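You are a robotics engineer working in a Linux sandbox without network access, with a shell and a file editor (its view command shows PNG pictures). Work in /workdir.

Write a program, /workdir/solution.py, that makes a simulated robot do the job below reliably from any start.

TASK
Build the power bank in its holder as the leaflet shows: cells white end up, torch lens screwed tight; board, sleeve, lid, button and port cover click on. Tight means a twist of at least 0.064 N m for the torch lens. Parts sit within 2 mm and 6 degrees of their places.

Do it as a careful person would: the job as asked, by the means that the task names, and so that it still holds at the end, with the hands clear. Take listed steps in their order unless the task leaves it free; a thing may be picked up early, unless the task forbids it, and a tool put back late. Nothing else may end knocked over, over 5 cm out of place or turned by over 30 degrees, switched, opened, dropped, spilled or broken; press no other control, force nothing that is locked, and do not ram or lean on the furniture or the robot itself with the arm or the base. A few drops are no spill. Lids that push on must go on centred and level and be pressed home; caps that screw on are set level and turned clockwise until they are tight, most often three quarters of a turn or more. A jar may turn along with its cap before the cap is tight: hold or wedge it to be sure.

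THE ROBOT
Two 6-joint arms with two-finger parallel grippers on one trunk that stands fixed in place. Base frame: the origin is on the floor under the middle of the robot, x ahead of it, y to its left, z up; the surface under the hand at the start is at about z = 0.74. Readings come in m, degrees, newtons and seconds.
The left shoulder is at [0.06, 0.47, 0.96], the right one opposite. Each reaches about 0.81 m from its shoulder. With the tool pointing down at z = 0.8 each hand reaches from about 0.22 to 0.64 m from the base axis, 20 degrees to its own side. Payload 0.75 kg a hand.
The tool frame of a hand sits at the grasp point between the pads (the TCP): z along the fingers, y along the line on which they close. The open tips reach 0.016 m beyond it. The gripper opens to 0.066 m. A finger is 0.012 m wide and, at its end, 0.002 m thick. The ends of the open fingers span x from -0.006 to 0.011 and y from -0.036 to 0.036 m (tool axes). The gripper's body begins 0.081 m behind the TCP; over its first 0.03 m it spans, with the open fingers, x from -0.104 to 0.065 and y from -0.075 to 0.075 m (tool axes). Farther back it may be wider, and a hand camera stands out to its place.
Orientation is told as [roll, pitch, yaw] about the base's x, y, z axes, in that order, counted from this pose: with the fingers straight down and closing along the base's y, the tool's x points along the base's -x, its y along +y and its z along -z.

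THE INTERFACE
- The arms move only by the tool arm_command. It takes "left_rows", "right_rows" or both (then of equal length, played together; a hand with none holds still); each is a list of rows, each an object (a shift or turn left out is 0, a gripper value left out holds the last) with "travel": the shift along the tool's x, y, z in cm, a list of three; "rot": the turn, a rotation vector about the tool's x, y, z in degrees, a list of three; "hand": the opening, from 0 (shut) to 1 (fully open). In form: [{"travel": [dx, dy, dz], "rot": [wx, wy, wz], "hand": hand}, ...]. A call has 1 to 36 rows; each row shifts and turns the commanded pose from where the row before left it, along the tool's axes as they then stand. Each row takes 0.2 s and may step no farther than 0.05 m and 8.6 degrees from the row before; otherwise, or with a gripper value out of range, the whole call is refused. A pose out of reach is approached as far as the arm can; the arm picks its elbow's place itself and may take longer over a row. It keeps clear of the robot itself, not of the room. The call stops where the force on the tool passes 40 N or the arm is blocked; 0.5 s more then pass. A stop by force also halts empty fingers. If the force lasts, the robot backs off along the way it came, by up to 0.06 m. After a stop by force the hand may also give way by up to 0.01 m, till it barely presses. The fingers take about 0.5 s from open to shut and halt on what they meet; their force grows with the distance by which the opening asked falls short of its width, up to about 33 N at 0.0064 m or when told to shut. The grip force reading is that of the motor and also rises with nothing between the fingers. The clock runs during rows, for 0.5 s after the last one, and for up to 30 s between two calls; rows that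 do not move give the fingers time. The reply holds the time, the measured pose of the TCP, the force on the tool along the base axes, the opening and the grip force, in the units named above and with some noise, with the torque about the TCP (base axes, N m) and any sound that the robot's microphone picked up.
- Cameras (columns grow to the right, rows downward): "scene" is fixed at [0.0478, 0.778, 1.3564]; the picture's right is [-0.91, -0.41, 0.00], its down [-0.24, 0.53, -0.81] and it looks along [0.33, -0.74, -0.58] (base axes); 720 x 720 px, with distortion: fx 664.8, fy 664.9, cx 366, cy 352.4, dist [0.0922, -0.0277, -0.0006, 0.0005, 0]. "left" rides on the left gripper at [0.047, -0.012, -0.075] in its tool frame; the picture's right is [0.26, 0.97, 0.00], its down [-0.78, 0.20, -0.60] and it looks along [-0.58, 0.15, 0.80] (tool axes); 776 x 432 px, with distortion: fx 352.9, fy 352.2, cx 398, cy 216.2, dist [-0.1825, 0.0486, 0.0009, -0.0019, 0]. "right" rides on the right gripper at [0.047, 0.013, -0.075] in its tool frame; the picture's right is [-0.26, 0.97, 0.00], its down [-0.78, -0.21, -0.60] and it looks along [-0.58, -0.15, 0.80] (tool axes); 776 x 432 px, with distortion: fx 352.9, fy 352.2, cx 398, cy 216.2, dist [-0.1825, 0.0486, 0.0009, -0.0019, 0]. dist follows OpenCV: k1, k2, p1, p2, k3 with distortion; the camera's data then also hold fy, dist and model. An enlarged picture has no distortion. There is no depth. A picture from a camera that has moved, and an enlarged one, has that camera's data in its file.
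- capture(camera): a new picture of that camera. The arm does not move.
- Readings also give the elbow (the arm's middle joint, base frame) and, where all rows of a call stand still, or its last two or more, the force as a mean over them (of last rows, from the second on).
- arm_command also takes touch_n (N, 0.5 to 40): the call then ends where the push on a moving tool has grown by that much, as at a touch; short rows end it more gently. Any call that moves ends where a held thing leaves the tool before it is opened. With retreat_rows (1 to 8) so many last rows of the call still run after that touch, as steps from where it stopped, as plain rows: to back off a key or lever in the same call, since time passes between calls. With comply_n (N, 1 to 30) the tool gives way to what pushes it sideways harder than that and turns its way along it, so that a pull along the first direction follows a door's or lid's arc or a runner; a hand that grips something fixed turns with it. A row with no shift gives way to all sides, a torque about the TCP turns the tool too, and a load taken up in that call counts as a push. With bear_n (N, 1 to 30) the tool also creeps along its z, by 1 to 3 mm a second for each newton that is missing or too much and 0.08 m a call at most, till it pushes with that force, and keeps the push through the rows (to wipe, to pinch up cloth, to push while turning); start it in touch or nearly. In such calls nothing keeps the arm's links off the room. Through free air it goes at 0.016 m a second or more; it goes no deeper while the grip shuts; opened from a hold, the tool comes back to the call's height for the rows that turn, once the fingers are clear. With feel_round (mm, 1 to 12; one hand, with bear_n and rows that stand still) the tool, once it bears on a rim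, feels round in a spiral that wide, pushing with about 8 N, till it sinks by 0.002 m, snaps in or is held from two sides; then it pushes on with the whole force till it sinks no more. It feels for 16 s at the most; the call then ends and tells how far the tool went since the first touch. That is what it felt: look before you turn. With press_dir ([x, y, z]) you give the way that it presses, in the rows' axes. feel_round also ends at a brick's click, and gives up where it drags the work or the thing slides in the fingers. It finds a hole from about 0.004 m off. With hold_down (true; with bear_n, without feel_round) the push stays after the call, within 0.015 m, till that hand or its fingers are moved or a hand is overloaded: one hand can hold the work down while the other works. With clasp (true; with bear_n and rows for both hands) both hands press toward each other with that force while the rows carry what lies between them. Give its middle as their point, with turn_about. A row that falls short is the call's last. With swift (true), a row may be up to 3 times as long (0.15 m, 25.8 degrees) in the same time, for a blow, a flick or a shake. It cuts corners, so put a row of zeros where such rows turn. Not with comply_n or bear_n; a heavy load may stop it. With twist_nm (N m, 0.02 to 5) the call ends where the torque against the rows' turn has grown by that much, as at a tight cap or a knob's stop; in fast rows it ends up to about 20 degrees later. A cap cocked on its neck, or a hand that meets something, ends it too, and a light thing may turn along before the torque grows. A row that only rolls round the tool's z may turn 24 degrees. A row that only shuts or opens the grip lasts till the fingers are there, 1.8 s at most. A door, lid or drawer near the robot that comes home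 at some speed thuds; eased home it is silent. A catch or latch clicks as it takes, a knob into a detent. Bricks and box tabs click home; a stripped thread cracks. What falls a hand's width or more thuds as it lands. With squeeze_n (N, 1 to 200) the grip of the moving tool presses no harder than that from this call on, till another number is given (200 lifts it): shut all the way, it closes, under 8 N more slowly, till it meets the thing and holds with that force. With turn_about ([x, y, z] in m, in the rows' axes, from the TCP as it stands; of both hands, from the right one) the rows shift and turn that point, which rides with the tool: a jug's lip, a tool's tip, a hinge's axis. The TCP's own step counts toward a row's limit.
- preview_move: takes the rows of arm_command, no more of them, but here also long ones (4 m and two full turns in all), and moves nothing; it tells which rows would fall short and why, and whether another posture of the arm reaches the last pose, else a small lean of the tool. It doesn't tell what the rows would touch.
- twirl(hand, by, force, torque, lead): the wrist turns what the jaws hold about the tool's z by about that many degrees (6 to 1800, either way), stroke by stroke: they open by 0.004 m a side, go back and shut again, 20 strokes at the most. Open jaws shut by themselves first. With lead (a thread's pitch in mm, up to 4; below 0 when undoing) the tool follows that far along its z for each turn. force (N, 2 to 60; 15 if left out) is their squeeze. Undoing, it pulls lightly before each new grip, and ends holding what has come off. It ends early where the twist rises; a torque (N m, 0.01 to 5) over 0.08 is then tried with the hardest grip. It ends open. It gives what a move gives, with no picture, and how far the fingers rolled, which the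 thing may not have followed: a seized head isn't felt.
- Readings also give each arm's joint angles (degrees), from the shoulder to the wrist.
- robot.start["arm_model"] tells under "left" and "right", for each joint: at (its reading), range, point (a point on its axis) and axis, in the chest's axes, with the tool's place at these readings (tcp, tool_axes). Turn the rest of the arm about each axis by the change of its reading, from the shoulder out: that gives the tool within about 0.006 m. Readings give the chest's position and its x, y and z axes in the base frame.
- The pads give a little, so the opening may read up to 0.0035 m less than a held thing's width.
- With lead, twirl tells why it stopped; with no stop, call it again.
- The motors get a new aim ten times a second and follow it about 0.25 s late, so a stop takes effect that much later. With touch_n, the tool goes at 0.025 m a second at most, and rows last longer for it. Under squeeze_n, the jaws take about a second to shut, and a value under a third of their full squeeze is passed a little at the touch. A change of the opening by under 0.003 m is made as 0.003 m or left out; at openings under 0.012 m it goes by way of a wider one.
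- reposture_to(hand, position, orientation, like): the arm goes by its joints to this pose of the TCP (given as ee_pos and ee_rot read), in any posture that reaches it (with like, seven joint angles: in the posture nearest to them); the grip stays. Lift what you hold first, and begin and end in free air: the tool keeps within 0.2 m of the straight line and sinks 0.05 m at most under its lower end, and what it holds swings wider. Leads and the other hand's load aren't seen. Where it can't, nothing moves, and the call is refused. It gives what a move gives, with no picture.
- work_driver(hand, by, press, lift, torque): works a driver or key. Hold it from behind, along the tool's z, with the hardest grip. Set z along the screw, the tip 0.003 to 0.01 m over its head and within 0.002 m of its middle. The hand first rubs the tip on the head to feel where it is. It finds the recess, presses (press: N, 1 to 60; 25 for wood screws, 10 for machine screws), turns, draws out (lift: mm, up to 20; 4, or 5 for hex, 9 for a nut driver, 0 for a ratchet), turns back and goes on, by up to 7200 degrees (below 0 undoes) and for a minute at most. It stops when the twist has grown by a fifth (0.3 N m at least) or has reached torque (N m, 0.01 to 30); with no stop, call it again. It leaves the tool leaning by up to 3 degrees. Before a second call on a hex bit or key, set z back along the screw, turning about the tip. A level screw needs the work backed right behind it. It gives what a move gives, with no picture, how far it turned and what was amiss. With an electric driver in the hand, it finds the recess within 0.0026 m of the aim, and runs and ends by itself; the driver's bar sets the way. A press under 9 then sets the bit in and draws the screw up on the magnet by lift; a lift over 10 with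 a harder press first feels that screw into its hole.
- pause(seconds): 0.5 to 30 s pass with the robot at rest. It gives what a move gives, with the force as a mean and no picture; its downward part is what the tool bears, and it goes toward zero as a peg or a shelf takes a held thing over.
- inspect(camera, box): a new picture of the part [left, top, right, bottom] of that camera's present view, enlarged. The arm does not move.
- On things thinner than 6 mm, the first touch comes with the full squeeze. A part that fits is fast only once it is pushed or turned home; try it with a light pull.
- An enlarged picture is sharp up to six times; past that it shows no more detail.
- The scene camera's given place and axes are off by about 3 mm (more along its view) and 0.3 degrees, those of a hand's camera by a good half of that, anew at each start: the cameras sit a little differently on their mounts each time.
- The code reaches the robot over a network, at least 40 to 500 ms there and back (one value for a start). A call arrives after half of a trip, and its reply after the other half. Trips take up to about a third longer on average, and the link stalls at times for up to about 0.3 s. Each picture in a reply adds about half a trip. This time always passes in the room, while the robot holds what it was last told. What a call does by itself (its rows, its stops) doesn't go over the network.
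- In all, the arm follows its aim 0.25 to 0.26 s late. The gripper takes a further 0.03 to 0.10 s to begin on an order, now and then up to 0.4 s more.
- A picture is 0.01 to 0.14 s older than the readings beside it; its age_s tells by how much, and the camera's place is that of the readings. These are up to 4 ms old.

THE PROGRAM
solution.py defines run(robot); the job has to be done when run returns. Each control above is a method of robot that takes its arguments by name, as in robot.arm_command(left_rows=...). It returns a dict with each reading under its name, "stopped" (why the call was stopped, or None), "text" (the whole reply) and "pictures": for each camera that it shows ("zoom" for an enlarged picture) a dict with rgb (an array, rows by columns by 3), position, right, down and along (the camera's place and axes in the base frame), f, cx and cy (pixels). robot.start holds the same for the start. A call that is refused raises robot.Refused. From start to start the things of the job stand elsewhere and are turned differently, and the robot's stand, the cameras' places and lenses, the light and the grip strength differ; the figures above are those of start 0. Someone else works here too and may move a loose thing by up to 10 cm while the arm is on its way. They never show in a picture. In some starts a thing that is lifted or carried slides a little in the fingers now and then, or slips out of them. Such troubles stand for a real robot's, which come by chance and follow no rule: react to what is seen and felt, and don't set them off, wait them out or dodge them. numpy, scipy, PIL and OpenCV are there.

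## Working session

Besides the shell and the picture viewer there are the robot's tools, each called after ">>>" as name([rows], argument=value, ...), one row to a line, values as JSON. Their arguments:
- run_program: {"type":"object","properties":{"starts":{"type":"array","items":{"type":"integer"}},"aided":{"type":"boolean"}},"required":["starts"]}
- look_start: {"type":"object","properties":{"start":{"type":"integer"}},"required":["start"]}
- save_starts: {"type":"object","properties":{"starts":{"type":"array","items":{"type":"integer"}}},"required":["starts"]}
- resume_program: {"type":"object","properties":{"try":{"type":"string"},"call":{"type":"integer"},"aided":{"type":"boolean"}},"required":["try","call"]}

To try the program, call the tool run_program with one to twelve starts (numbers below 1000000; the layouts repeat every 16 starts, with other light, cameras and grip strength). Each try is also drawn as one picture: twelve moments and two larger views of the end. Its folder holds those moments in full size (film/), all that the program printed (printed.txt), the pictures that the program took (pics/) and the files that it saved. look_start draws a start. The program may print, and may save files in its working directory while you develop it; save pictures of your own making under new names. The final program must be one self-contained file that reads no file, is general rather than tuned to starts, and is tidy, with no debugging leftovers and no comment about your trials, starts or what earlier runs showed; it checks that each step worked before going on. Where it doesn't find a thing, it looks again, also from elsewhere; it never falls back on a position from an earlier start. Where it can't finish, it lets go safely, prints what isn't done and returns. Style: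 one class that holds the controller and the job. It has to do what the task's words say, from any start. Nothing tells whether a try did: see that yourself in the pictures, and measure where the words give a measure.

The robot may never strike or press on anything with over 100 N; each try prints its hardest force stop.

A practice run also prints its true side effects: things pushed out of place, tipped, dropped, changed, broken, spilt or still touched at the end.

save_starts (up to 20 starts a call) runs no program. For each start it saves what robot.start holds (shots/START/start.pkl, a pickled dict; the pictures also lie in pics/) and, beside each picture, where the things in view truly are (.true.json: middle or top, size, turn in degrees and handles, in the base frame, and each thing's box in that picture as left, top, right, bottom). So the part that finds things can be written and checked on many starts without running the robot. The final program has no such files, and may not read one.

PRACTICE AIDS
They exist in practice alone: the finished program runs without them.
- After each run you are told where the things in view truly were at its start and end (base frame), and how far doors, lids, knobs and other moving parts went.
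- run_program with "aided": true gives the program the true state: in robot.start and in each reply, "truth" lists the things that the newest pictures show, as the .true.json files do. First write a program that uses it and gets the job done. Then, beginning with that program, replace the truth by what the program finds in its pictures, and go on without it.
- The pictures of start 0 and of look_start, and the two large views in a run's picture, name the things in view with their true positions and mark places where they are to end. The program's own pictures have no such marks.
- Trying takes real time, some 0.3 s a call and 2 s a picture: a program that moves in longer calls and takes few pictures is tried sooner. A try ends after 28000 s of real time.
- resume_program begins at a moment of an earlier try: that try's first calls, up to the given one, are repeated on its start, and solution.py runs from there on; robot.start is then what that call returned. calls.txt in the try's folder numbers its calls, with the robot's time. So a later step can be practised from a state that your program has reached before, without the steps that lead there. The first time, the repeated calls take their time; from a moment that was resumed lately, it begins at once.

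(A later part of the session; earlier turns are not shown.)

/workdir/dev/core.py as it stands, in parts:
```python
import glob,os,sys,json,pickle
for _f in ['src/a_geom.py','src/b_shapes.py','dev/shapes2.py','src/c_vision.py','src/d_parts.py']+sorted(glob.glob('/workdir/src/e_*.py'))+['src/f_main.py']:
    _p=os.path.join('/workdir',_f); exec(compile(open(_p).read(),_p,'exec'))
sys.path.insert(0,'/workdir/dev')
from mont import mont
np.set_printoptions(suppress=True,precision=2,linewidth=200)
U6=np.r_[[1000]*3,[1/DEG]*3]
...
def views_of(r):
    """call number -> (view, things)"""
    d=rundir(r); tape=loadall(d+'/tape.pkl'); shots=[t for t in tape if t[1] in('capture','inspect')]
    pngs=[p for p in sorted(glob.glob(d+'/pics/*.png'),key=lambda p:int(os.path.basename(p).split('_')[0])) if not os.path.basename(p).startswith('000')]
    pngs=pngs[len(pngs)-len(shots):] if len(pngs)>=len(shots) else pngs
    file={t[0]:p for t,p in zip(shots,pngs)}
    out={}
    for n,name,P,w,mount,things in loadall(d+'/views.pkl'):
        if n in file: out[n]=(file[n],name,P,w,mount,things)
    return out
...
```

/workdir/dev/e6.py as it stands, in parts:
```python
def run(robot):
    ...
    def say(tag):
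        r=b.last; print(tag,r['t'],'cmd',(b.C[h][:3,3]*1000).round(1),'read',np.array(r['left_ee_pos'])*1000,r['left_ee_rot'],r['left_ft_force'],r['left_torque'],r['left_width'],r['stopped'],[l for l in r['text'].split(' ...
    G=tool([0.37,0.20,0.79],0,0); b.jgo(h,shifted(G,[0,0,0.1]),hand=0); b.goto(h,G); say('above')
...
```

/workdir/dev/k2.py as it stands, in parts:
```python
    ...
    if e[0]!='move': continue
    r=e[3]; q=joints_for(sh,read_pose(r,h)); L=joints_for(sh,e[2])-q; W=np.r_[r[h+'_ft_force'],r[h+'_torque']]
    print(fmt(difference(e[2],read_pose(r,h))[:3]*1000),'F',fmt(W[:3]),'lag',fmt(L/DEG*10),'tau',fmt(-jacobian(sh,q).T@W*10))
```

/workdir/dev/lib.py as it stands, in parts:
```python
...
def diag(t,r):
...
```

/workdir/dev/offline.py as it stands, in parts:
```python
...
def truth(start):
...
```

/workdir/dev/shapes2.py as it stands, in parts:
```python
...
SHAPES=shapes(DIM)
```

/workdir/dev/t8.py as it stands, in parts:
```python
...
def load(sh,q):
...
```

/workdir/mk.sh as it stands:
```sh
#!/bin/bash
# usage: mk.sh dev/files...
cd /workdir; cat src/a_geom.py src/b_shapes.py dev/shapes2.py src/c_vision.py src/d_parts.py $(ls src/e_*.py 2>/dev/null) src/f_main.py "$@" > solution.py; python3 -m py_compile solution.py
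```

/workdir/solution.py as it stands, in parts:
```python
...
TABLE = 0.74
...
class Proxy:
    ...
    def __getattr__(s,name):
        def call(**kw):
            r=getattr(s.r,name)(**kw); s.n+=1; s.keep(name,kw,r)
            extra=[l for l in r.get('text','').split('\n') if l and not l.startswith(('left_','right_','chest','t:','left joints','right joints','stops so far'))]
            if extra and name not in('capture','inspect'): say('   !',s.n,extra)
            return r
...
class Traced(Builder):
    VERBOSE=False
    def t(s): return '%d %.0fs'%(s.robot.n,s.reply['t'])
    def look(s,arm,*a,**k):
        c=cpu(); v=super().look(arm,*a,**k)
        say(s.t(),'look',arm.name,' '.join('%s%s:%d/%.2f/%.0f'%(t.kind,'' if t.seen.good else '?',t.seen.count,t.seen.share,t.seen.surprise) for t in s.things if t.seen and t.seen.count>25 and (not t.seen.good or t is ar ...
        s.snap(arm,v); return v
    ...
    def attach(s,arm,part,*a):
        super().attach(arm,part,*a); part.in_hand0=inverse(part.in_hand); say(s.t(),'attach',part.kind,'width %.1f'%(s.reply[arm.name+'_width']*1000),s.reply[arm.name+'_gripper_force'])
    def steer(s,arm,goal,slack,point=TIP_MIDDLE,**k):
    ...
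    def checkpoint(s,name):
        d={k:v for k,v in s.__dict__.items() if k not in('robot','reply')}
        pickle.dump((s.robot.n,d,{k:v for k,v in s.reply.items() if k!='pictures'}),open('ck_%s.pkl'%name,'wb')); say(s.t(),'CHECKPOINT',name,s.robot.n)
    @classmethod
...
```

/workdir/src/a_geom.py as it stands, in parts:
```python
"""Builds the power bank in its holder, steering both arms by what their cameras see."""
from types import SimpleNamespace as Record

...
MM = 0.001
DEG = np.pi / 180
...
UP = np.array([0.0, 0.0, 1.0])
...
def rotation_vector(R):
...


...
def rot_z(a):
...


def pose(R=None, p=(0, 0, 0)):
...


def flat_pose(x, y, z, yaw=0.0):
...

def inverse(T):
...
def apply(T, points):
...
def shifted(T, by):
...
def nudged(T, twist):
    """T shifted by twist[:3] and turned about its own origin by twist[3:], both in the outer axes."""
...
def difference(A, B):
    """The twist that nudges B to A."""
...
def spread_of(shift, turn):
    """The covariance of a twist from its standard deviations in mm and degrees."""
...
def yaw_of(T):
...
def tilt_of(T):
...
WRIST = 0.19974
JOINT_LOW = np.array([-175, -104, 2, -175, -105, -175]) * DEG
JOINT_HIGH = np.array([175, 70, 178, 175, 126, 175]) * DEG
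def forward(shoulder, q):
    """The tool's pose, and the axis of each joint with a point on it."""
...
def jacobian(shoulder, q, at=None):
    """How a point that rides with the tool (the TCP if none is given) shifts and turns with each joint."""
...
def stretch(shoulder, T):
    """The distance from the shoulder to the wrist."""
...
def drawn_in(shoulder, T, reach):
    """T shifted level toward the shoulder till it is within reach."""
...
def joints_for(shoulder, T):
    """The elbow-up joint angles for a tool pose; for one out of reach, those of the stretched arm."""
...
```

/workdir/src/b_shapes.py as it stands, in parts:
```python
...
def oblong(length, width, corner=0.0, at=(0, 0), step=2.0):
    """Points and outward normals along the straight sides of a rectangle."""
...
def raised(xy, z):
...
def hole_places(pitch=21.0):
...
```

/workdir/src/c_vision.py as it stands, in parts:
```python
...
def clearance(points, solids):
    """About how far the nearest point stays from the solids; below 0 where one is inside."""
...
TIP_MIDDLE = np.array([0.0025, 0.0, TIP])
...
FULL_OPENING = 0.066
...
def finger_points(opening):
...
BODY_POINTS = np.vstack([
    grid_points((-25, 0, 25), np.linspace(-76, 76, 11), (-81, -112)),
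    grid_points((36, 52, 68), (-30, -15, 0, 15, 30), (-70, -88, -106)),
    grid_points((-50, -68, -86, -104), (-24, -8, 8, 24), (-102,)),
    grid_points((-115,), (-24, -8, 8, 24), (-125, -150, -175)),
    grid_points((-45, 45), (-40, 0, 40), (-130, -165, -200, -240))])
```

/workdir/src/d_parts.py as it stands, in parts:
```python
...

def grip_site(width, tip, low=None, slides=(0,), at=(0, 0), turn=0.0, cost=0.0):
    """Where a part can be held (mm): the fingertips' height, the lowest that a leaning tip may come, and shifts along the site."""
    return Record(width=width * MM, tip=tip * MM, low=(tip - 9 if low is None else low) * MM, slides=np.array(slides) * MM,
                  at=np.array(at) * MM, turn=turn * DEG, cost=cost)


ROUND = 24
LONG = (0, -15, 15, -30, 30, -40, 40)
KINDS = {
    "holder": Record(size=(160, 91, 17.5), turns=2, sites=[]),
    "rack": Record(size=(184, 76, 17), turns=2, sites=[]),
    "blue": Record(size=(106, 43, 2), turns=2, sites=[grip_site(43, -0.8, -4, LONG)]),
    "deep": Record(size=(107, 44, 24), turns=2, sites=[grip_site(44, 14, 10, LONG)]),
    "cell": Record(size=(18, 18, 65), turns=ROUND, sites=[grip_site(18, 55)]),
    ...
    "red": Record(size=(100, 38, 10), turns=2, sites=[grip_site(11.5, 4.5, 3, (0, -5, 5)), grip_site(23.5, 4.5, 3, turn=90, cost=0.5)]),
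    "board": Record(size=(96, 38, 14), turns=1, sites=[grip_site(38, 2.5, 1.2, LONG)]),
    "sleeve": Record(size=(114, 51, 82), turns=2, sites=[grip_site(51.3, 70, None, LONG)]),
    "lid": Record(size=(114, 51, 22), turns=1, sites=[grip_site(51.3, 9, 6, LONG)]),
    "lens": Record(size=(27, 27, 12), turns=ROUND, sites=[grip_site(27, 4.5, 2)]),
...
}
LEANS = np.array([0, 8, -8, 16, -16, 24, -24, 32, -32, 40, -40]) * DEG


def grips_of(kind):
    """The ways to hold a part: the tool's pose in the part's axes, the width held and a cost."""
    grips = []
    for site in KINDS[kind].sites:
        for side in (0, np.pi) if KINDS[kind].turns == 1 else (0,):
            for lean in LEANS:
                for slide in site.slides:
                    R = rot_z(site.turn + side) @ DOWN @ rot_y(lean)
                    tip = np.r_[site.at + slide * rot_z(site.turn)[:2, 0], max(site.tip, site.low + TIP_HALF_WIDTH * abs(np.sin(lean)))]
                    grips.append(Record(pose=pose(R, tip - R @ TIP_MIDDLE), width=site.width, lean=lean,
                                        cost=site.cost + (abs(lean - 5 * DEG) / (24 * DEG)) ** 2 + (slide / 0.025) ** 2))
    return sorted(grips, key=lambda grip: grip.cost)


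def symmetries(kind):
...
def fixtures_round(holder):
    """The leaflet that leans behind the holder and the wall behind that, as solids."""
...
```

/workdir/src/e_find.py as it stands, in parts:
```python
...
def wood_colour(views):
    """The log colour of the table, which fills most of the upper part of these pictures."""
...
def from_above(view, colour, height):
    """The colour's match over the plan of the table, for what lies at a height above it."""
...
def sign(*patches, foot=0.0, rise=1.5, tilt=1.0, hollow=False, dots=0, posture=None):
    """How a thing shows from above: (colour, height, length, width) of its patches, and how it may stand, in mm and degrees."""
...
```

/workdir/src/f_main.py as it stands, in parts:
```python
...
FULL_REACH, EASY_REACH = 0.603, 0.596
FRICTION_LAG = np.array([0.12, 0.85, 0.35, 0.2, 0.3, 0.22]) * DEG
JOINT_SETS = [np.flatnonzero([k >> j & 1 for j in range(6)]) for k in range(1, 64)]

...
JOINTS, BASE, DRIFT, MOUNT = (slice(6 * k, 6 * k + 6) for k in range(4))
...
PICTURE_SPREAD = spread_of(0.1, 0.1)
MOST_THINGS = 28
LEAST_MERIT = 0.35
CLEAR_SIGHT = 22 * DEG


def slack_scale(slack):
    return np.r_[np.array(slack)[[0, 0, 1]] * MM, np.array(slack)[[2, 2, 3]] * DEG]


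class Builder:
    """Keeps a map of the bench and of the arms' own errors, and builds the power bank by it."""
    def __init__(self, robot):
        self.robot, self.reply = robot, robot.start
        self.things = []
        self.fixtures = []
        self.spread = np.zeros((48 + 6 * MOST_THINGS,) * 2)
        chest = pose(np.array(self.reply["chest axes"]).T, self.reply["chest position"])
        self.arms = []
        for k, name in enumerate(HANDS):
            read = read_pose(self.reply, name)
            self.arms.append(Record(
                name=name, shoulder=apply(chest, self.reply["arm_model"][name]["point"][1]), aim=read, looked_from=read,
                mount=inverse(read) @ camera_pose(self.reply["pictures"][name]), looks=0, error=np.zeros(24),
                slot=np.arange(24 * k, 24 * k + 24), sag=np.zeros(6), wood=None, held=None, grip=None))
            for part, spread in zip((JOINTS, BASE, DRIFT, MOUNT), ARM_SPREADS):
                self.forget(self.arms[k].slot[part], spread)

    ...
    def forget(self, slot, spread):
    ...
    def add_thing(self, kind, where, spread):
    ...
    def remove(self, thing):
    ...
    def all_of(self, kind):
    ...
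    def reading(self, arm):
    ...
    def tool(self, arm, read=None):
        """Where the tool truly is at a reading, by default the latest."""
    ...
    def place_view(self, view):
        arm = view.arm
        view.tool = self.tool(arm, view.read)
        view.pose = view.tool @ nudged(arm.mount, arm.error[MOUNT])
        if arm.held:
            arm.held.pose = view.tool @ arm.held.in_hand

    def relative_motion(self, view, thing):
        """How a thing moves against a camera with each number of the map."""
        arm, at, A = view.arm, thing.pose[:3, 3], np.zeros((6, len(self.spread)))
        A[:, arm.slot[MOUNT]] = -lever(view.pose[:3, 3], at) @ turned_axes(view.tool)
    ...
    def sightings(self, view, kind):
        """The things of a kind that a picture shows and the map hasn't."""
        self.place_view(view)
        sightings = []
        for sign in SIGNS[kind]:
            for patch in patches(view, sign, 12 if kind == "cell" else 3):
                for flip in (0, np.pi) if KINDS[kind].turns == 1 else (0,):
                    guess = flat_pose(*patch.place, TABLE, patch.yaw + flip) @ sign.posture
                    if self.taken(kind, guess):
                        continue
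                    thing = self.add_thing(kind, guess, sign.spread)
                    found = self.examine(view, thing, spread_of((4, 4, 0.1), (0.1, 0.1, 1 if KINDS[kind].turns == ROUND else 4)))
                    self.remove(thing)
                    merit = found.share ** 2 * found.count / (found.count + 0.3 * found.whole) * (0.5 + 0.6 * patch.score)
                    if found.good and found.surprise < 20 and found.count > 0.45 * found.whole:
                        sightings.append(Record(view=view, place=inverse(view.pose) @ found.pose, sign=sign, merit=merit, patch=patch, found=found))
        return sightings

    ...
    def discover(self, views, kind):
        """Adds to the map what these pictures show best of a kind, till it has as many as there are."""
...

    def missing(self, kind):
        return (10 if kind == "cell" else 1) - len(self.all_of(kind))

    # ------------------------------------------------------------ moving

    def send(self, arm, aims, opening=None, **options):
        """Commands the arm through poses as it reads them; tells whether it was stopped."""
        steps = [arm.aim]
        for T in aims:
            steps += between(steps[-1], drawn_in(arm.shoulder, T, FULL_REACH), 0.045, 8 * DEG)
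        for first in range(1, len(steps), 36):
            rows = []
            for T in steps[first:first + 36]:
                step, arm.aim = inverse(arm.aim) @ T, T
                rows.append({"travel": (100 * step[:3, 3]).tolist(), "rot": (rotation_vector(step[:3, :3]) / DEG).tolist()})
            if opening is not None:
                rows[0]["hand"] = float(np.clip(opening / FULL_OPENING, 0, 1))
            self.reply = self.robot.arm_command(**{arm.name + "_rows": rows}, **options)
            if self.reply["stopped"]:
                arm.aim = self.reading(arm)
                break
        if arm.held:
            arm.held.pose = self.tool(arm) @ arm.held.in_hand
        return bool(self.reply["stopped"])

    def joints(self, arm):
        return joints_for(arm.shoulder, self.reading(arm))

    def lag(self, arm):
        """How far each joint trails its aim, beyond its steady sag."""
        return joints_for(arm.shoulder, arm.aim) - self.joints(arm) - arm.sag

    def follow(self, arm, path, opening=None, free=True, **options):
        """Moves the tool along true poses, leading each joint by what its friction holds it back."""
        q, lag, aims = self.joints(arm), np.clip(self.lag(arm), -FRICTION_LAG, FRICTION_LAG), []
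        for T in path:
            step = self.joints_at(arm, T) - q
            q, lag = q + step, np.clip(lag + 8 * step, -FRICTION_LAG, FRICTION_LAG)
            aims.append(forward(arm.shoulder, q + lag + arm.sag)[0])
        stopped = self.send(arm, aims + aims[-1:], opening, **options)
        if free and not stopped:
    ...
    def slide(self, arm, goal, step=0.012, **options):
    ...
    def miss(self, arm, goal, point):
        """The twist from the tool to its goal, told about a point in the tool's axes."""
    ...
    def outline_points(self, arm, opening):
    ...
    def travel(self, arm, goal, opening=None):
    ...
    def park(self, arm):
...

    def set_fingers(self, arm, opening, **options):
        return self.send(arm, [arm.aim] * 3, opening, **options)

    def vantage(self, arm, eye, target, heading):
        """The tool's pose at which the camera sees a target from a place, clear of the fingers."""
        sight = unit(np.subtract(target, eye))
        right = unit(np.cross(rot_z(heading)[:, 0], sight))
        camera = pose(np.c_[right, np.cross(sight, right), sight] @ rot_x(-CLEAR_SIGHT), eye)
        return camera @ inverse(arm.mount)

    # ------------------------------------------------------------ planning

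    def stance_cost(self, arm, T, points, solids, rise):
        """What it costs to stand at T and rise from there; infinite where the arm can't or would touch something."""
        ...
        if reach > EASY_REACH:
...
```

```bash
cd /workdir; python3 - <<'E'
s=open('src/f_main.py').read()
head=s[:s.index("    # ------------------------------------------------------------ planning")]
head=head.replace("LEAST_MERIT = 0.35","LEAST_MERIT = 0.3")
head=head.replace("JOINT_SETS =","STIFFNESS = np.array([100, 290, 200, 40, 135, 10])\nJOINT_SETS =")
head=head.replace("""        self.fixtures = []
""","""        self.fixtures = []
        self.bare = np.zeros(PLAN.shape[:2], bool)
""")
head=head.replace(", merit=merit, patch=patch, found=found))",", merit=merit))")
head=head.replace("""        if arm.held:
            arm.held.pose = self.tool(arm) @ arm.held.in_hand
        return bool(self.reply["stopped"])
""","""        if arm.held:
            arm.held.pose = self.tool(arm) @ arm.held.in_hand
            if opening is None and self.reply[arm.name + "_width"] < arm.grip.width - 0.005:
                raise RuntimeError(f"the {arm.held.kind} left the fingers")
        return bool(self.reply["stopped"])
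""")
head=head.replace("""    def missing(self, kind):
        return (10 if kind == "cell" else 1) - len(self.all_of(kind))
""","""    def missing(self, kind):
        return (10 if kind == "cell" else 1) - len(self.all_of(kind))

    def view_from(self, arm, eye, target, heading=0.0):
        goal = drawn_in(arm.shoulder, self.vantage(arm, eye, target, heading), EASY_REACH)
        if min(goal[2, 3], self.tool(arm)[2, 3]) > TABLE + 0.2:
            self.slide(arm, goal, 0.03, opening=FULL_OPENING)
        else:
            self.travel(arm, goal, FULL_OPENING)
        return self.look(arm)

    def survey(self, kinds, offset=0.0):
        \"\"\"Looks over the whole bench with both hands' cameras.\"\"\"
        views = []
        for arm in self.arms:
            self.make_room(arm)
            side = np.sign(arm.shoulder[1])
            own = [self.view_from(arm, (0.22 + 0.3 * (x - 0.24), side * (y + offset), 1.09), (x + offset, side * (y + offset), TABLE))
                   for y, xs in SURVEY for x in xs]
            arm.wood = wood_colour(own) if arm.wood is None else arm.wood
            for view in own:
                view.wood = arm.wood
            views += own
        for kind in kinds:
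            self.discover(views, kind)
        self.chart(views)

    def chart(self, views):
        \"\"\"Notes where these pictures show the bare table.\"\"\"
        for view in views:
            self.place_view(view)
            self.bare |= from_above(view, "wood", 0) > 0.6

    def search(self, kind, near=None):
        \"\"\"Finds a thing that the map hasn't: round a place first, then all over the bench.\"\"\"
        count = len(self.all_of(kind))
        if near is not None:
            arm = min(self.arms, key=lambda a: np.linalg.norm(a.shoulder - near))
            self.make_room(arm)
            views = []
            for x, y in ((0, 0), (-0.09, 0.05), (0.09, -0.05)):
                target = (near[0] + x, near[1], TABLE)
                views.append(self.view_from(arm, (0.24 + 0.4 * (target[0] - 0.24), near[1] + y, 1.04), target))
                self.discover(views[-1:], kind)
                if len(self.all_of(kind)) > count:
                    return
        for offset in (0.04, -0.04):
            self.survey([kind], offset)
            if len(self.all_of(kind)) > count:
                return
        raise LookupError(f"the {kind} is nowhere to be seen")
""")
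head=head.replace("CLEAR_SIGHT =","SURVEY = ((0.3, (0.25, 0.34, 0.43, 0.52, 0.61, 0.70)), (0.06, (0.66, 0.55, 0.45, 0.35, 0.25)))\nCLEAR_SIGHT =")
head=head.replace("""    def set_fingers(self""","""    def make_room(self, arm):
        for other in self.arms:
            if other is not arm:
                self.park(other)

    def set_fingers(self""")
open('src/f_main.py','w').write(head)
E
cat > src/g_job.py <<'E'
    # ------------------------------------------------------------ planning

    def stance_cost(self, arm, T, points, solids, rise):
        """What it costs to stand at T and rise from there; infinite where the arm can't or would touch something."""
        reach = max(stretch(arm.shoulder, T), stretch(arm.shoulder, shifted(T, rise * UP)))
        if reach > EASY_REACH:
            return np.inf
        q = joints_for(arm.shoulder, T)
        if (q < JOINT_LOW + 8 * DEG).any() or (q > JOINT_HIGH - 8 * DEG).any() or abs(q[3]) > 75 * DEG or q[4] < 15 * DEG:
            return np.inf
        fingers, body = np.split(apply(T, points), [-len(BODY_POINTS)])
        gaps = np.array([clearance(fingers, solids) / 0.002, min(clearance(body, solids), body[:, 2].min() - TABLE) / 0.008])
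        if gaps.min() < 1 or fingers[:, 2].min() < TABLE - 0.003:
            return np.inf
        return reach_cost(reach) + np.sum(2 / gaps ** 2) + 0.1 * q[5] ** 2

    def stance(self, arm, part, where, grip, rise, ignore=()):
        """The best of the part's symmetric poses for the tool, with its cost."""
        tools = np.array([where @ turn @ grip.pose for turn in symmetries(part.kind)])
        tools = tools[(stretch(arm.shoulder, tools) < EASY_REACH) & (tools[:, 2, 2] < -0.4)]
        if not len(tools):
            return np.inf, None
        points = np.vstack([finger_points(min(grip.width + 0.008, FULL_OPENING)), BODY_POINTS])
        solids = self.solids([part, *ignore], where[:3, 3], 0.22) + self.fixtures
        costs = [self.stance_cost(arm, T, points, solids, rise) for T in tools]
        return min(costs), tools[np.argmin(costs)]

    def stances(self, arm, part, task=None):
        """For each grip of a part, its best stance at the place where a task lets go of it, or else where it stands."""
        if task is None:
            return [self.stance(arm, part, part.pose, grip, 0.035) for grip in grips_of(part.kind)]
        where, rise = shifted(self.goal(task), max(task.leave, 0) * UP), max(task.rims, default=0) + 0.012 - task.leave
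        return [self.stance(arm, part, where, grip, rise) if grip.precise or task.base.kind == "table" else (np.inf, None)
                for grip in grips_of(part.kind)]

    def best_carry(self, arm, part, task, starts, ends):
        """The cheapest grip with which one arm takes the part from the one set of stances to the other."""
        grips = grips_of(part.kind)
        costs = [grip.cost + start[0] + end[0] for grip, start, end in zip(grips, starts, ends)]
        best = int(np.argmin(costs))
        return Record(cost=costs[best], arm=arm, task=task, grip=grips[best], pick=starts[best][1], place=ends[best][1])

    def free_spots(self, part):
        """The poses in which a part could stand on the bare table, in the middle of the bench."""
        length, width, _ = KINDS[part.kind].size
        taken = self.solids([part]) + self.fixtures
        rim = raised(oblong(length + 16, width + 16, -0.8, step=8)[0], 0) * MM
        area = np.vstack([rim * share for share in (1, 0.65, 0.3)])
        yaws = [0.0] if KINDS[part.kind].turns == ROUND else np.arange(0, 2 * np.pi / KINDS[part.kind].turns, 15 * DEG)
        spots = []
        for x in np.arange(0.2, 0.6, 0.02):
            for y in np.arange(-0.2, 0.21, 0.02):
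                for yaw in yaws:
                    spot = flat_pose(x, y, TABLE, yaw)
                    points = apply(spot, area)
                    cells = np.round((points[:, :2] - PLAN[0, 0]) / PLAN_STEP).astype(int)
                    if self.bare[cells[:, 0], cells[:, 1]].all() and clearance(points + 0.007 * UP, taken) > 0.004:
                        spots.append(spot)
        return np.array(spots)

    def relay(self, part, starts, ends, limit):
        """The first half of the cheapest way by a stop on the table, with the cost of the whole."""
        best, spots = Record(cost=limit, arm=None), self.free_spots(part)
        if not len(spots):
            return best
        grips = grips_of(part.kind)
        holds = np.array([[turn @ grip.pose for turn in symmetries(part.kind)] for grip in grips])
        wrists = np.einsum("sij,gtj->sgti", spots[:, :3, :3], holds[..., :3, 3] - WRIST * holds[..., :3, 2]) + spots[:, None, None, :3, 3]
        reach = [reach_cost(np.linalg.norm(wrists - arm.shoulder, axis=-1).min(-1)) + [grip.cost for grip in grips] for arm in self.arms]
        first, second = (np.array([(r + [cost for cost, _ in each]).min(1) for r, each in zip(reach, stances)]) for stances in (starts, ends))
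        hopes = first.min(0) + second.min(0) + RELAY_COST
        for _ in range(8):
            index = hopes.argmin()
            if hopes[index] + 1 >= best.cost:
                break
            giver, taker = first[:, index].argmin(), second[:, index].argmin()
            task = Record(base=Record(kind="table", pose=np.eye(4)), offset=spots[index], **vars(RECIPES["table"]))
            carry = self.best_carry(self.arms[giver], part, task, starts[giver], self.stances(self.arms[giver], part, task))
            carry.cost += RELAY_COST + self.best_carry(self.arms[taker], part, task, self.stances(self.arms[taker], part, task), ends[taker]).cost
            best = carry if carry.cost < best.cost else best
            hopes[(np.linalg.norm(spots[:, :2, 3] - spots[index, :2, 3], axis=1) < 0.03) & (spots[:, :2, 0] @ spots[index, :2, 0] > 0.9)] = np.inf
        return best

    def plan(self, part, task):
        """The next carry that brings a part nearer to its place."""
        starts = [self.stances(arm, part) for arm in self.arms]
        ends = [self.stances(arm, part, task) for arm in self.arms]
        direct = min((self.best_carry(arm, part, task, *pair) for arm, *pair in zip(self.arms, starts, ends)), key=lambda c: c.cost)
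        if direct.cost < RELAY_COST:
            return direct
        relay = self.relay(part, starts, ends, direct.cost)
        if relay.arm is None and direct.cost == np.inf:
            raise RuntimeError(f"no hand can bring the {part.kind} to its place")
        return direct if relay.arm is None else relay

    # ------------------------------------------------------------ handling

    def goal(self, task):
        """The level pose at which a task's part is to end."""
        entry = task.base.pose @ shifted(task.offset, max(task.rims, default=0) * UP)
        return flat_pose(*(entry[:3, 3] - max(task.rims, default=0) * UP), yaw_of(entry))

    def attach(self, arm, part, grip):
        part.in_hand = inverse(self.tool(arm)) @ part.pose
        part.in_hand[1, 3] -= apply(part.in_hand, grip.middle)[1]
        arm.held, arm.grip = part, grip
        self.forget(part.slot, spread_of((1.5, 1, 1.5), (1.5, 3, 2)))

    def detach(self, arm, spread):
        part = arm.held
        part.pose, part.in_hand, arm.held = self.tool(arm) @ part.in_hand, None, None
        self.forget(part.slot, spread)

    def approach(self, arm, goal, opening=None):
        """Goes to a pose by way of a look from above it; goal gives that pose as the map has it."""
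        room = TABLE + 0.085 - apply(goal(), self.outline_points(arm, FULL_OPENING))[:, 2].min()
        self.travel(arm, drawn_in(arm.shoulder, shifted(goal(), max(room, 0) * UP), EASY_REACH), opening)
        self.look(arm)
        if room > 0.01:
            self.slide(arm, goal())
            self.look(arm)

    def confirm(self, arm, thing):
        """Makes sure that the last picture showed a thing, looking again from a little higher if it didn't."""
        if not (thing.seen and thing.seen.good):
            self.slide(arm, drawn_in(arm.shoulder, shifted(self.tool(arm), 0.02 * UP), EASY_REACH))
            self.spread[np.ix_(thing.slot, thing.slot)] += spread_of((3, 3, 3), (3, 3, 4))
            self.look(arm)
        if not (thing.seen and thing.seen.good):
            raise RuntimeError(f"the {thing.kind} isn't where it should be")

    def pick(self, part, carry):
        arm, grip = carry.arm, carry.grip
        hold = inverse(part.pose) @ carry.pick

        def above(height):
            T = shifted(part.pose @ hold, height * UP)
            return pose(carry.pick[:3, :3], T[:3, 3]) if KINDS[part.kind].turns == ROUND and tilt_of(part.pose) < 1 else T

        self.make_room(arm)
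        self.approach(arm, lambda: above(0.035), min(grip.width + 0.01, FULL_OPENING))
        self.confirm(arm, part)
        self.slide(arm, above(0.006))
        self.look(arm)
        self.steer(arm, above(0), (1.4, 1.1, 1.3, 1.8))
        self.set_fingers(arm, 0)
        if abs(self.reply[arm.name + "_width"] + 0.0012 - grip.width) > 0.003:
            self.set_fingers(arm, min(grip.width + 0.01, FULL_OPENING))
            raise RuntimeError(f"the fingers missed the {part.kind}")
        self.attach(arm, part, grip)
        self.slide(arm, shifted(self.tool(arm), 0.035 * UP))
        self.look(arm)
        self.confirm(arm, part)

    def tool_for(self, arm, goal, like):
        """The tool's pose that puts the held part at its goal, in the symmetric way that is most like a given pose."""
        tools = [goal @ turn @ inverse(arm.held.in_hand) for turn in symmetries(arm.held.kind)]
        best = min(tools, key=lambda T: np.linalg.norm(difference(T, like)[3:]))
        if KINDS[arm.held.kind].turns == ROUND:
            best = goal @ flat_pose(0, 0, 0, difference(like, best)[5]) @ inverse(goal) @ best
        return best

    def above(self, carry, height):
        """The tool's pose that holds the part so high over its goal."""
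        return self.tool_for(carry.arm, shifted(self.goal(carry.task), height * UP), carry.place)

    def height(self, carry):
        """How far the held part stands above its goal."""
        return carry.arm.held.pose[2, 3] - self.goal(carry.task)[2, 3]

    def wiggle(self, arm, T, size, turn):
        """Circles the tool round a pose."""
        path = [nudged(T, np.r_[size * np.cos(a), size * np.sin(a), 0, 0, 0, turn * np.sin(2 * a)]) for a in np.arange(10) * np.pi / 4]
        self.follow(arm, path + [T], free=False)

    def align(self, carry, height):
        arm = carry.arm
        self.slide(arm, self.above(carry, height + 0.003), 0.006)
        self.look(arm)
        self.steer(arm, self.above(carry, height), carry.task.slack, arm.held.in_hand[:3, 3], tries=10)

    def enter(self, carry, rim):
        """Works the held part past a rim that it meets at a height above its goal."""
        arm = carry.arm
        for _ in range(4):
            self.align(carry, rim + 0.002)
            self.slide(arm, self.above(carry, rim - 0.0035), 0.002, free=False)
            for size in (0.0007, 0.0013, 0.002, None):
                if self.height(carry) < rim - 0.0017:
                    return
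                if size:
                    self.wiggle(arm, self.above(carry, rim - 0.003), size, min(carry.task.slack[3], 0.5) * DEG)
        raise RuntimeError(f"the {arm.held.kind} doesn't go in")

    def push(self, arm, force, point):
        """Presses straight down on a point, harder step by step; tells whether something clicked."""
        clicked = False
        for level in np.arange(force % 7 + 7, force + 1, 7):
            q = self.joints(arm)
            torque = jacobian(arm.shoulder, q, apply(self.reading(arm), point))[:3].T @ (-level * UP)
            lead = torque / STIFFNESS + FRICTION_LAG * np.clip(torque / STIFFNESS / FRICTION_LAG * 2, -1, 1)
            self.send(arm, [forward(arm.shoulder, q + arm.sag + lead)[0]] * 3)
            clicked = "click" in self.reply["text"]
            if clicked or self.reply["stopped"]:
                break
        self.send(arm, [forward(arm.shoulder, self.joints(arm) + arm.sag)[0]] * 2)
        return clicked

    def seat(self, carry):
        """Brings the held part to where it is let go."""
        arm, task = carry.arm, carry.task
        self.approach(arm, lambda: self.above(carry, max(*task.rims, task.leave, 0) + 0.015))
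        self.confirm(arm, arm.held)
        for rim in task.rims:
            self.enter(carry, rim)
        if not task.rims:
            self.align(carry, max(task.leave, task.hover))
        if task.rims or task.leave < task.hover:
            self.slide(arm, self.above(carry, task.leave), 0.002, free=False)

    def release(self, carry):
        arm, part = carry.arm, carry.arm.held
        self.send(arm, [forward(arm.shoulder, self.joints(arm) + arm.sag)[0]] * 3, min(arm.grip.width + 0.007, FULL_OPENING))
        self.detach(arm, spread_of((1, 1, 3), (2, 2, 1.5)))
        part.pose = self.goal(carry.task)
        self.slide(arm, shifted(self.tool(arm), 0.03 * UP))
        self.look(arm)
        self.confirm(arm, part)

    # ------------------------------------------------------------ the job

    def recover(self, part):
        """Lets go, and finds out anew where a part is."""
        for arm in self.arms:
            if arm.held:
                self.detach(arm, spread_of(3, 3))
                self.set_fingers(arm, min(arm.grip.width + 0.007, FULL_OPENING))
        self.remove(part)
        self.search(part.kind, part.pose[:3, 3])

    def loose_part(self, kind):
        while not any(not thing.built for thing in self.all_of(kind)):
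            self.search(kind)
        holder = self.all_of("holder")[0].pose[:3, 3]
        return min((thing for thing in self.all_of(kind) if not thing.built), key=lambda t: np.linalg.norm(t.pose[:3, 3] - holder))

    def install(self, kind, base, at):
        task = Record(base=self.all_of(base)[0], offset=pose(None, np.array(at) * MM), **vars(RECIPES[kind]))
        for _ in range(6):
            part = self.loose_part(kind)
            try:
                carry = self.plan(part, task)
                self.pick(part, carry)
                self.seat(carry)
                if carry.task is task:
                    self.fasten(carry)
                self.release(carry)
                if carry.task is task:
                    self.finish(part, carry)
                    part.built = True
                    return
            except RuntimeError as trouble:
                print(f"Trying again: {trouble}.")
                self.recover(part)
        raise LookupError(f"the {kind} couldn't be fitted")

    def fasten(self, carry):
        arm = carry.arm
        if carry.task.force:
            carry.clicked = self.push(arm, carry.task.force, apply(arm.held.in_hand, (0, 0, 0)))

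    def finish(self, part, carry):
        pass

    def build(self):
        self.survey(SIGNS)
        if self.missing("holder"):
            self.search("holder")
        holder = self.all_of("holder")[0]
        holder.pose = holder.pose @ flat_pose(0, 0, 0, np.pi * (holder.pose[1, 0] > 0))
        for kind, base, at in STEPS:
            self.install(kind, base, at)
        for arm in self.arms:
            self.park(arm)


def run(robot):
    Builder(robot).build()
E
python3 - <<'E'
s=open('/workdir/src/d_parts.py').read()
s=s.replace("cost=0.0):\n    \"\"\"Where","cost=0.0, precise=True):\n    \"\"\"Where").replace("turn=turn * DEG, cost=cost)","turn=turn * DEG, cost=cost, precise=precise)")
s=s.replace("LEANS = np.array([0, 8, -8, 16, -16, 24, -24, 32, -32, 40, -40]) * DEG","LEANS = np.arange(-48, 49, 8) * DEG")
s=s.replace("def grips_of(kind):","@cache\ndef grips_of(kind):")
s=s.replace("width=site.width, lean=lean,\n","width=site.width, lean=lean, middle=tip, precise=site.precise,\n")
s=s.replace('''"board": Record(size=(96, 38, 14), turns=1, sites=[grip_site(38, 2.5, 1.2, LONG)]),''','''"board": Record(size=(96, 38, 14), turns=1, sites=[grip_site(38, 2.5, 1.2, LONG)] + [
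        grip_site(14, 7, 6.3, at=(-38, 0), turn=turn, cost=6, precise=False) for turn in (45, 90, 135)]),''')
s=s.replace('''"sleeve": Record(size=(114, 51, 82), turns=2, sites=[grip_site(51.3, 70, None, LONG)]),''','''"sleeve": Record(size=(114, 51, 82), turns=2, sites=[
        grip_site(51.3, 70, None, LONG), grip_site(1.6, 70, None, (0, -12, 12), at=(56.2, 0), turn=90, cost=6, precise=False)]),''')
s+='''

def recipe(slack, rims=(), hover=0.0, leave=0.0, force=0):
    """How a part is set in its place, by heights above that place in mm.

    slack is how well it has to be lined up (mm level, mm up, degrees of tilt and of turn), rims are where it has to find
    an opening, hover is where it is lined up if there are none, leave is where it is let go, and force clicks it home.
    """
    return Record(slack=slack, rims=[rim * MM for rim in rims], hover=hover * MM, leave=leave * MM, force=force)


RECIPES = {
    "table": recipe((3, 2, 1.5, 4), hover=4, leave=-2),
    "blue": recipe((0.35, 1, 0.8, 0.25), hover=13, leave=13),
    "deep": recipe((0.35, 1, 0.6, 0.25), rims=[7]),
    "cell": recipe((0.5, 1.2, 1, 10), rims=[23.5], leave=12),
    "shallow": recipe((0.45, 1, 0.6, 0.3), rims=[7.5], leave=-2),
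    "red": recipe((0.5, 1, 0.8, 0.5), hover=4, leave=-1.5),
    "board": recipe((0.35, 1, 0.8, 0.5), hover=6, leave=0, force=28),
    "sleeve": recipe((0.6, 1.2, 0.6, 0.4), rims=[69, 25], leave=2, force=28),
    "lid": recipe((0.35, 1, 0.6, 0.25), hover=6, leave=0, force=28),
    "lens": recipe((0.4, 1, 1, 10), hover=8, leave=0),
    "cover": recipe((0.35, 1, 1, 1), hover=7, leave=0, force=21),
    "button": recipe((0.35, 1, 1, 10), hover=6, leave=0, force=21),
}

# The leaflet's steps: each part, what it is set on, and where on that (mm).
STEPS = ([("blue", "holder", (0, 0, 9)), ("deep", "holder", (0, 0, 10.6))]
         + [("cell", "deep", (x, y, 0.5)) for x, y in sorted(hole_places(), key=lambda p: (-p[1], -p[0]))]
         + [("shallow", "deep", (0, 0, 57)), ("red", "shallow", (0, 0, 9.3)), ("board", "red", (0, 0, 5.7)),
            ("sleeve", "holder", (0, 0, 9.5)), ("lid", "sleeve", (0, 0, 78)),
            ("lens", "lid", (-38, 0, 18)), ("cover", "lid", (35, 0, 10.8)), ("button", "lid", (-12, 0, 12))])
'''
open('/workdir/src/d_parts.py','w').write(s)
s=open('/workdir/src/a_geom.py').read()
s=s.replace("from types import","from functools import cache\nfrom types import")
open('/workdir/src/a_geom.py','w').write(s)
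s=open('/workdir/src/f_main.py').read()
s=s.replace('''def slack_scale(slack):''','''def reach_cost(reach):
    return np.where(reach > EASY_REACH, np.inf, (np.maximum(reach - 0.56, 0) / 0.025) ** 2)


def slack_scale(slack):''').replace("MOST_THINGS = 28","MOST_THINGS = 28\nRELAY_COST = 7")
open('/workdir/src/f_main.py','w').write(s)
E
sed -i 's#src/f_main.py "\$@"#src/f_main.py src/g_job.py "$@"#' mk.sh
python3 - <<'E'
s=open('/workdir/dev/core.py').read()
s=s.replace("""+['src/f_main.py']:
    _p=os.path.join('/workdir',_f); exec(compile(open(_p).read(),_p,'exec'))""",""":
    _p=os.path.join('/workdir',_f); exec(compile(open(_p).read(),_p,'exec'))
open('/tmp/main_all.py','w').write(open('/workdir/src/f_main.py').read()+open('/workdir/src/g_job.py').read())
exec(compile(open('/tmp/main_all.py').read(),'/tmp/main_all.py','exec'))""")
open('/workdir/dev/core.py','w').write(s)
E
cat > dev/harness.py <<'E'

import pickle,time,os,json,traceback
np.set_printoptions(suppress=True,precision=2,linewidth=200)
U6=np.r_[[1000]*3,[1/DEG]*3]
LOG=[None]
def say(*a):
    if LOG[0] is None: LOG[0]=open('log.txt','w')
    LOG[0].write(' '.join(map(str,a))+'\n'); LOG[0].flush()
_print=print
def print(*a): say('PRINT',*a); _print(*a)
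def fmt(v): return '['+' '.join('%.1f'%x for x in v)+']'
def fp(T): return fmt(np.r_[T[:3,3]*1000,rotation_vector(T[:3,:3]@rot_z(-yaw_of(T)))[:2]/DEG,yaw_of(T)/DEG])
class Proxy:
    def __init__(s,robot,n=0): s.r=robot; s.start=robot.start; s.n=n; s.Refused=robot.Refused; s.tape=open('tape.pkl','wb'); s.keep('start',{},robot.start)
    def keep(s,name,kw,r):
        r=dict(r); r['pictures']={k:{a:b for a,b in p.items() if a!='rgb'} for k,p in r.get('pictures',{}).items()}
        pickle.dump((s.n,name,kw,r),s.tape); s.tape.flush()
    def __getattr__(s,name):
        def call(**kw):
            r=getattr(s.r,name)(**kw); s.n+=1; s.keep(name,kw,r)
            extra=[l for l in r.get('text','').split('\n') if l and not l.startswith(('left_','right_','chest','t:','left joints','right joints','stops so far'))]
            if extra and name not in('capture','inspect'): say('   !',s.n,extra)
            return r
        return call
def cpu(): return time.process_time()
class Traced(Builder):
    VERBOSE=False
    def t(s): return '%d %.0fs'%(s.robot.n,s.reply['t'])
    def look(s,arm,*a,**k):
        v=super().look(arm,*a,**k)
        if s.things: say(s.t(),'look',arm.name[0],' '.join('%s%s:%d/%.2f/%.0f'%(t.kind,'' if t.seen.good else '?',t.seen.count,t.seen.share,t.seen.surprise) for t in s.things if t.seen and (t is arm.held or t is s.cur or t.seen.count>25 and (not t.seen.good or t.seen.surprise>15))),'hand'+fmt(difference(inverse(arm.held.in_hand),arm.held.in_hand0)*U6) if arm.held else '')
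        s.snap(arm,v); return v
    cur=None
    def snap(s,arm,v):
        with open('views.pkl','ab') as f: pickle.dump((s.robot.n,arm.name,v.pose,s.reply[arm.name+'_width'],nudged(arm.mount,arm.error[MOUNT]),[(t.kind,t.pose,t.seen and t.seen.good,t is arm.held) for t in s.things]),f)
    def attach(s,arm,part,*a):
        super().attach(arm,part,*a); part.in_hand0=inverse(part.in_hand); say(s.t(),'attach',part.kind,'width %.1f'%(s.reply[arm.name+'_width']*1000),s.reply[arm.name+'_gripper_force'])
    def steer(s,arm,goal,slack,point=TIP_MIDDLE,**k):
        s.watch=(goal,point); n=s.robot.n; r=super().steer(arm,goal,slack,point,**k); s.watch=None; say(s.t(),'steer',s.robot.n-n,fmt(s.miss(arm,goal,point)*U6)); return r
    watch=None; carry=None
    def send(s,arm,*a,**k):
        r=super().send(arm,*a,**k)
        if s.watch is None and s.carry is not None and arm is s.carry.arm:
            if arm.held:
                D=inverse(s.goal(s.carry.task))@arm.held.pose
                if D[2,3]<max(*s.carry.task.rims,s.carry.task.hover,0)+0.002 and np.hypot(*D[:2,3])<0.01: say('    f',s.robot.n,fp(D),'F',fmt(s.reply[arm.name+'_ft_force']),'M',np.array(s.reply[arm.name+'_torque']))
        return r
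    def plan(s,part,task):
        c0=cpu(); s.cur=part; c=s.carry=super().plan(part,task)
        say(s.t(),'PLAN',part.kind,fp(part.pose),c.arm.name,'direct' if c.task is task else 'relay '+fp(c.task.offset),'cost %.1f lean %.0f at'%(c.cost,c.grip.lean/DEG),fmt(c.grip.middle*1000),'cpu %.1f'%(cpu()-c0)); return c
    def release(s,carry):
        part=carry.arm.held; super().release(carry); say(s.t(),'REL',part.kind,fp(inverse(s.goal(carry.task))@part.pose),'sd',fmt(np.sqrt(np.diag(part.seen.spread))*U6))
    def survey(s,*a,**k):
        super().survey(*a,**k); say(s.t(),'SURVEY',' '.join('%s%s'%(t.kind,(t.pose[:2,3]*1000).round().astype(int)) for t in s.things),'MISSING',[k for k in SIGNS if s.missing(k)])
    def install(s,kind,*a):
        s.checkpoint(kind); super().install(kind,*a)
    def checkpoint(s,name):
        d={k:v for k,v in s.__dict__.items() if k not in('robot','reply')}
        pickle.dump((s.robot.n,d,{k:v for k,v in s.reply.items() if k!='pictures'}),open('ck_%s.pkl'%name,'wb'))
    @classmethod
    def resume(cls,robot,path):
        n,d,reply=pickle.load(open(path,'rb')); s=cls.__new__(cls); s.__dict__.update(d); s.robot=Proxy(robot,n); s.reply=reply
        for t in s.things: t.shape=SHAPES[t.kind]
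        return s
    def report(s):
        for a in s.arms: say(a.name,'err',fmt(a.error[JOINTS]/DEG),fmt(a.error[BASE]*U6),fmt(a.error[DRIFT]*U6),fmt(a.error[MOUNT]*U6))
def run(robot):
    s=Traced(Proxy(robot))
    try: s.build()
    except Exception: say(traceback.format_exc()); _print('FAILED at',s.t())
    s.checkpoint('end'); s.report()
E
./mk.sh dev/harness.py && echo ok
```

```text
ok
```

```bash
cd /workdir; cat > dev/p1.py <<'E'
import sys,time; sys.path.insert(0,'/workdir/dev')
from offline import *
def world(s):
    b=Builder(Record(start=pickle.load(open('/workdir/shots/%d/start.pkl'%s,'rb'))))
    T=truth(s); d={k:P for k,P in T}; H=d['red'][:2,3]+(0.04,0.165)
    h=b.add_thing('holder',flat_pose(*H,TABLE,-np.pi/2),np.eye(6)); b.fixtures=fixtures_round(h.pose)
    for k,P in T: b.add_thing(k,P,np.eye(6))
    for k,p in(('lid',(0.45,-0.42)),('lens',(0.3,0.4)),('cover',(0.3,0.45)),('button',(0.25,0.4))): b.add_thing(k,flat_pose(*p,TABLE,0.5),np.eye(6))
    rel=PLAN-H; b.bare=(rel[...,0]>-0.21)&(rel[...,0]<0.11)&~((rel[...,0]<0.1)&(np.abs(rel[...,1]+0.165)<0.08))
    return b
if __name__=='__main__':
  for s in map(int,sys.argv[1:]):
    b=world(s); out=[]; c0=time.process_time()
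    for kind,base,at in STEPS:
        if not any(not t.built for t in b.all_of(kind)): continue
        task=Record(base=b.all_of(base)[0],offset=pose(None,np.array(at)*MM),**vars(RECIPES[kind])); part=b.loose_part(kind); txt=kind[:3]
        for hop in range(3):
            try: c=b.plan(part,task)
            except RuntimeError: txt+=' NONE'; c=Record(task=task)
            else: txt+=' %s%.0f/%.0f'%(c.arm.name[0].upper(),c.grip.lean/DEG,c.cost)+('*' if not c.grip.precise else '')
            part.pose=b.goal(c.task)
            if c.task is task: break
        part.built=True
        if kind!='cell' or 'NONE' in txt or hop: out.append(txt)
    print(s,'|'.join(out),'cpu %.0f'%(time.process_time()-c0),flush=True)
E
(python3 dev/p1.py 0 1 2 3 4 5 6 7 > /tmp/a.txt 2>&1 &  python3 dev/p1.py 8 9 10 11 12 13 14 15 > /tmp/b.txt 2>&1; wait); cat /tmp/a.txt /tmp/b.txt
```

```text
0 blu L-8/2|dee L0/1|sha R40/5|red L-24/4|boa R-40/7|sle R-16/8 L0/0|lid R40/5|len L0/0|cov NONE|but NONE cpu 9
1 blu L16/3|dee L16/1|sha R-16/10 L16/1|red R-16/10 L16/2|boa NONE|sle R24/10 L24/1|lid R16/10 L-16/2|len L-8/1|cov NONE|but NONE cpu 11
2 blu L-8/2|dee L8/0|sha R32/3|red L16/3|boa R8/8 L0/1|sle R32/3|lid R32/3|len L0/0|cov NONE|but NONE cpu 12
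3 blu L-16/4|dee L-8/1|sha R32/2|red R32/3|boa R0/8 L8/1|sle R32/3|lid R32/3|len L0/0|cov NONE|but NONE cpu 10
4 blu R-16/13 L16/5|dee L-24/4|sha R32/2|red R32/3|boa NONE|sle R32/3|lid R32/3|len L16/1|cov NONE|but NONE cpu 9
5 blu L-8/2|dee L0/1|sha R24/9 L0/0|red L40/4|boa NONE|sle R-32/10 L-8/1|lid R24/9 L0/1|len L0/0|cov NONE|but NONE cpu 13
6 blu L-16/3|dee L0/1|sha R40/5|red R-8/9 L0/1|boa R40/7|sle R-8/15* L-8/1|lid R40/5|len L0/0|cov NONE|but NONE cpu 10
7 blu NONE|dee NONE|sha R-8/18 L-48/9|red R-8/16 L-48/8|boa R-32/23* L40/7|sle R-8/15 L48/7|lid R-8/15 L40/7|len L32/3|cov NONE|but NONE cpu 20
8 blu R-8/2|dee R-8/1|sha R16/1|red R-8/2|boa R-8/1|sle R16/1|lid R16/1|len L24/2|cov NONE|but NONE cpu 7
9 blu L-8/3|dee L0/1|sha R40/5|red R-8/9 L0/1|boa R-8/9 L-8/1|sle R40/5|lid R40/4|len L0/0|cov NONE|but NONE cpu 10
10 blu L16/6|dee L8/10 L24/3|sha R32/12 L32/2|red R32/13 L24/3|boa NONE|sle R-32/13 L32/3|lid R32/12 L32/3|len L16/1|cov NONE|but NONE cpu 11
11 blu L16/4|dee L16/2|sha R40/12 L24/2|red R40/13 L16/3|boa L-40/6|sle R48/14 L32/2|lid R40/13 L24/2|len L16/1|cov NONE|but NONE cpu 10
12 blu L-8/3|dee L0/1|sha R40/4|red R-8/9 L0/1|boa R-16/9 L0/1|sle R-16/16* L-8/1|lid R40/5|len L0/0|cov NONE|but NONE cpu 12
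13 blu L0/1|dee L8/1|sha R40/5|red L0/1|boa L-8/2|sle R8/9 L24/2|lid R40/5|len L0/0|cov NONE|but NONE cpu 10
14 blu L-8/2|dee L0/0|sha R24/1|red R24/2|boa R24/2|sle R24/2|lid R24/2|len L0/0|cov NONE|but NONE cpu 9
15 blu R0/13 L16/5|dee L24/3|sha R40/4|red R-48/9|boa R-16/17* L32/2|sle R48/5|lid R40/5|len L16/1|cov NONE|but NONE cpu 9
```

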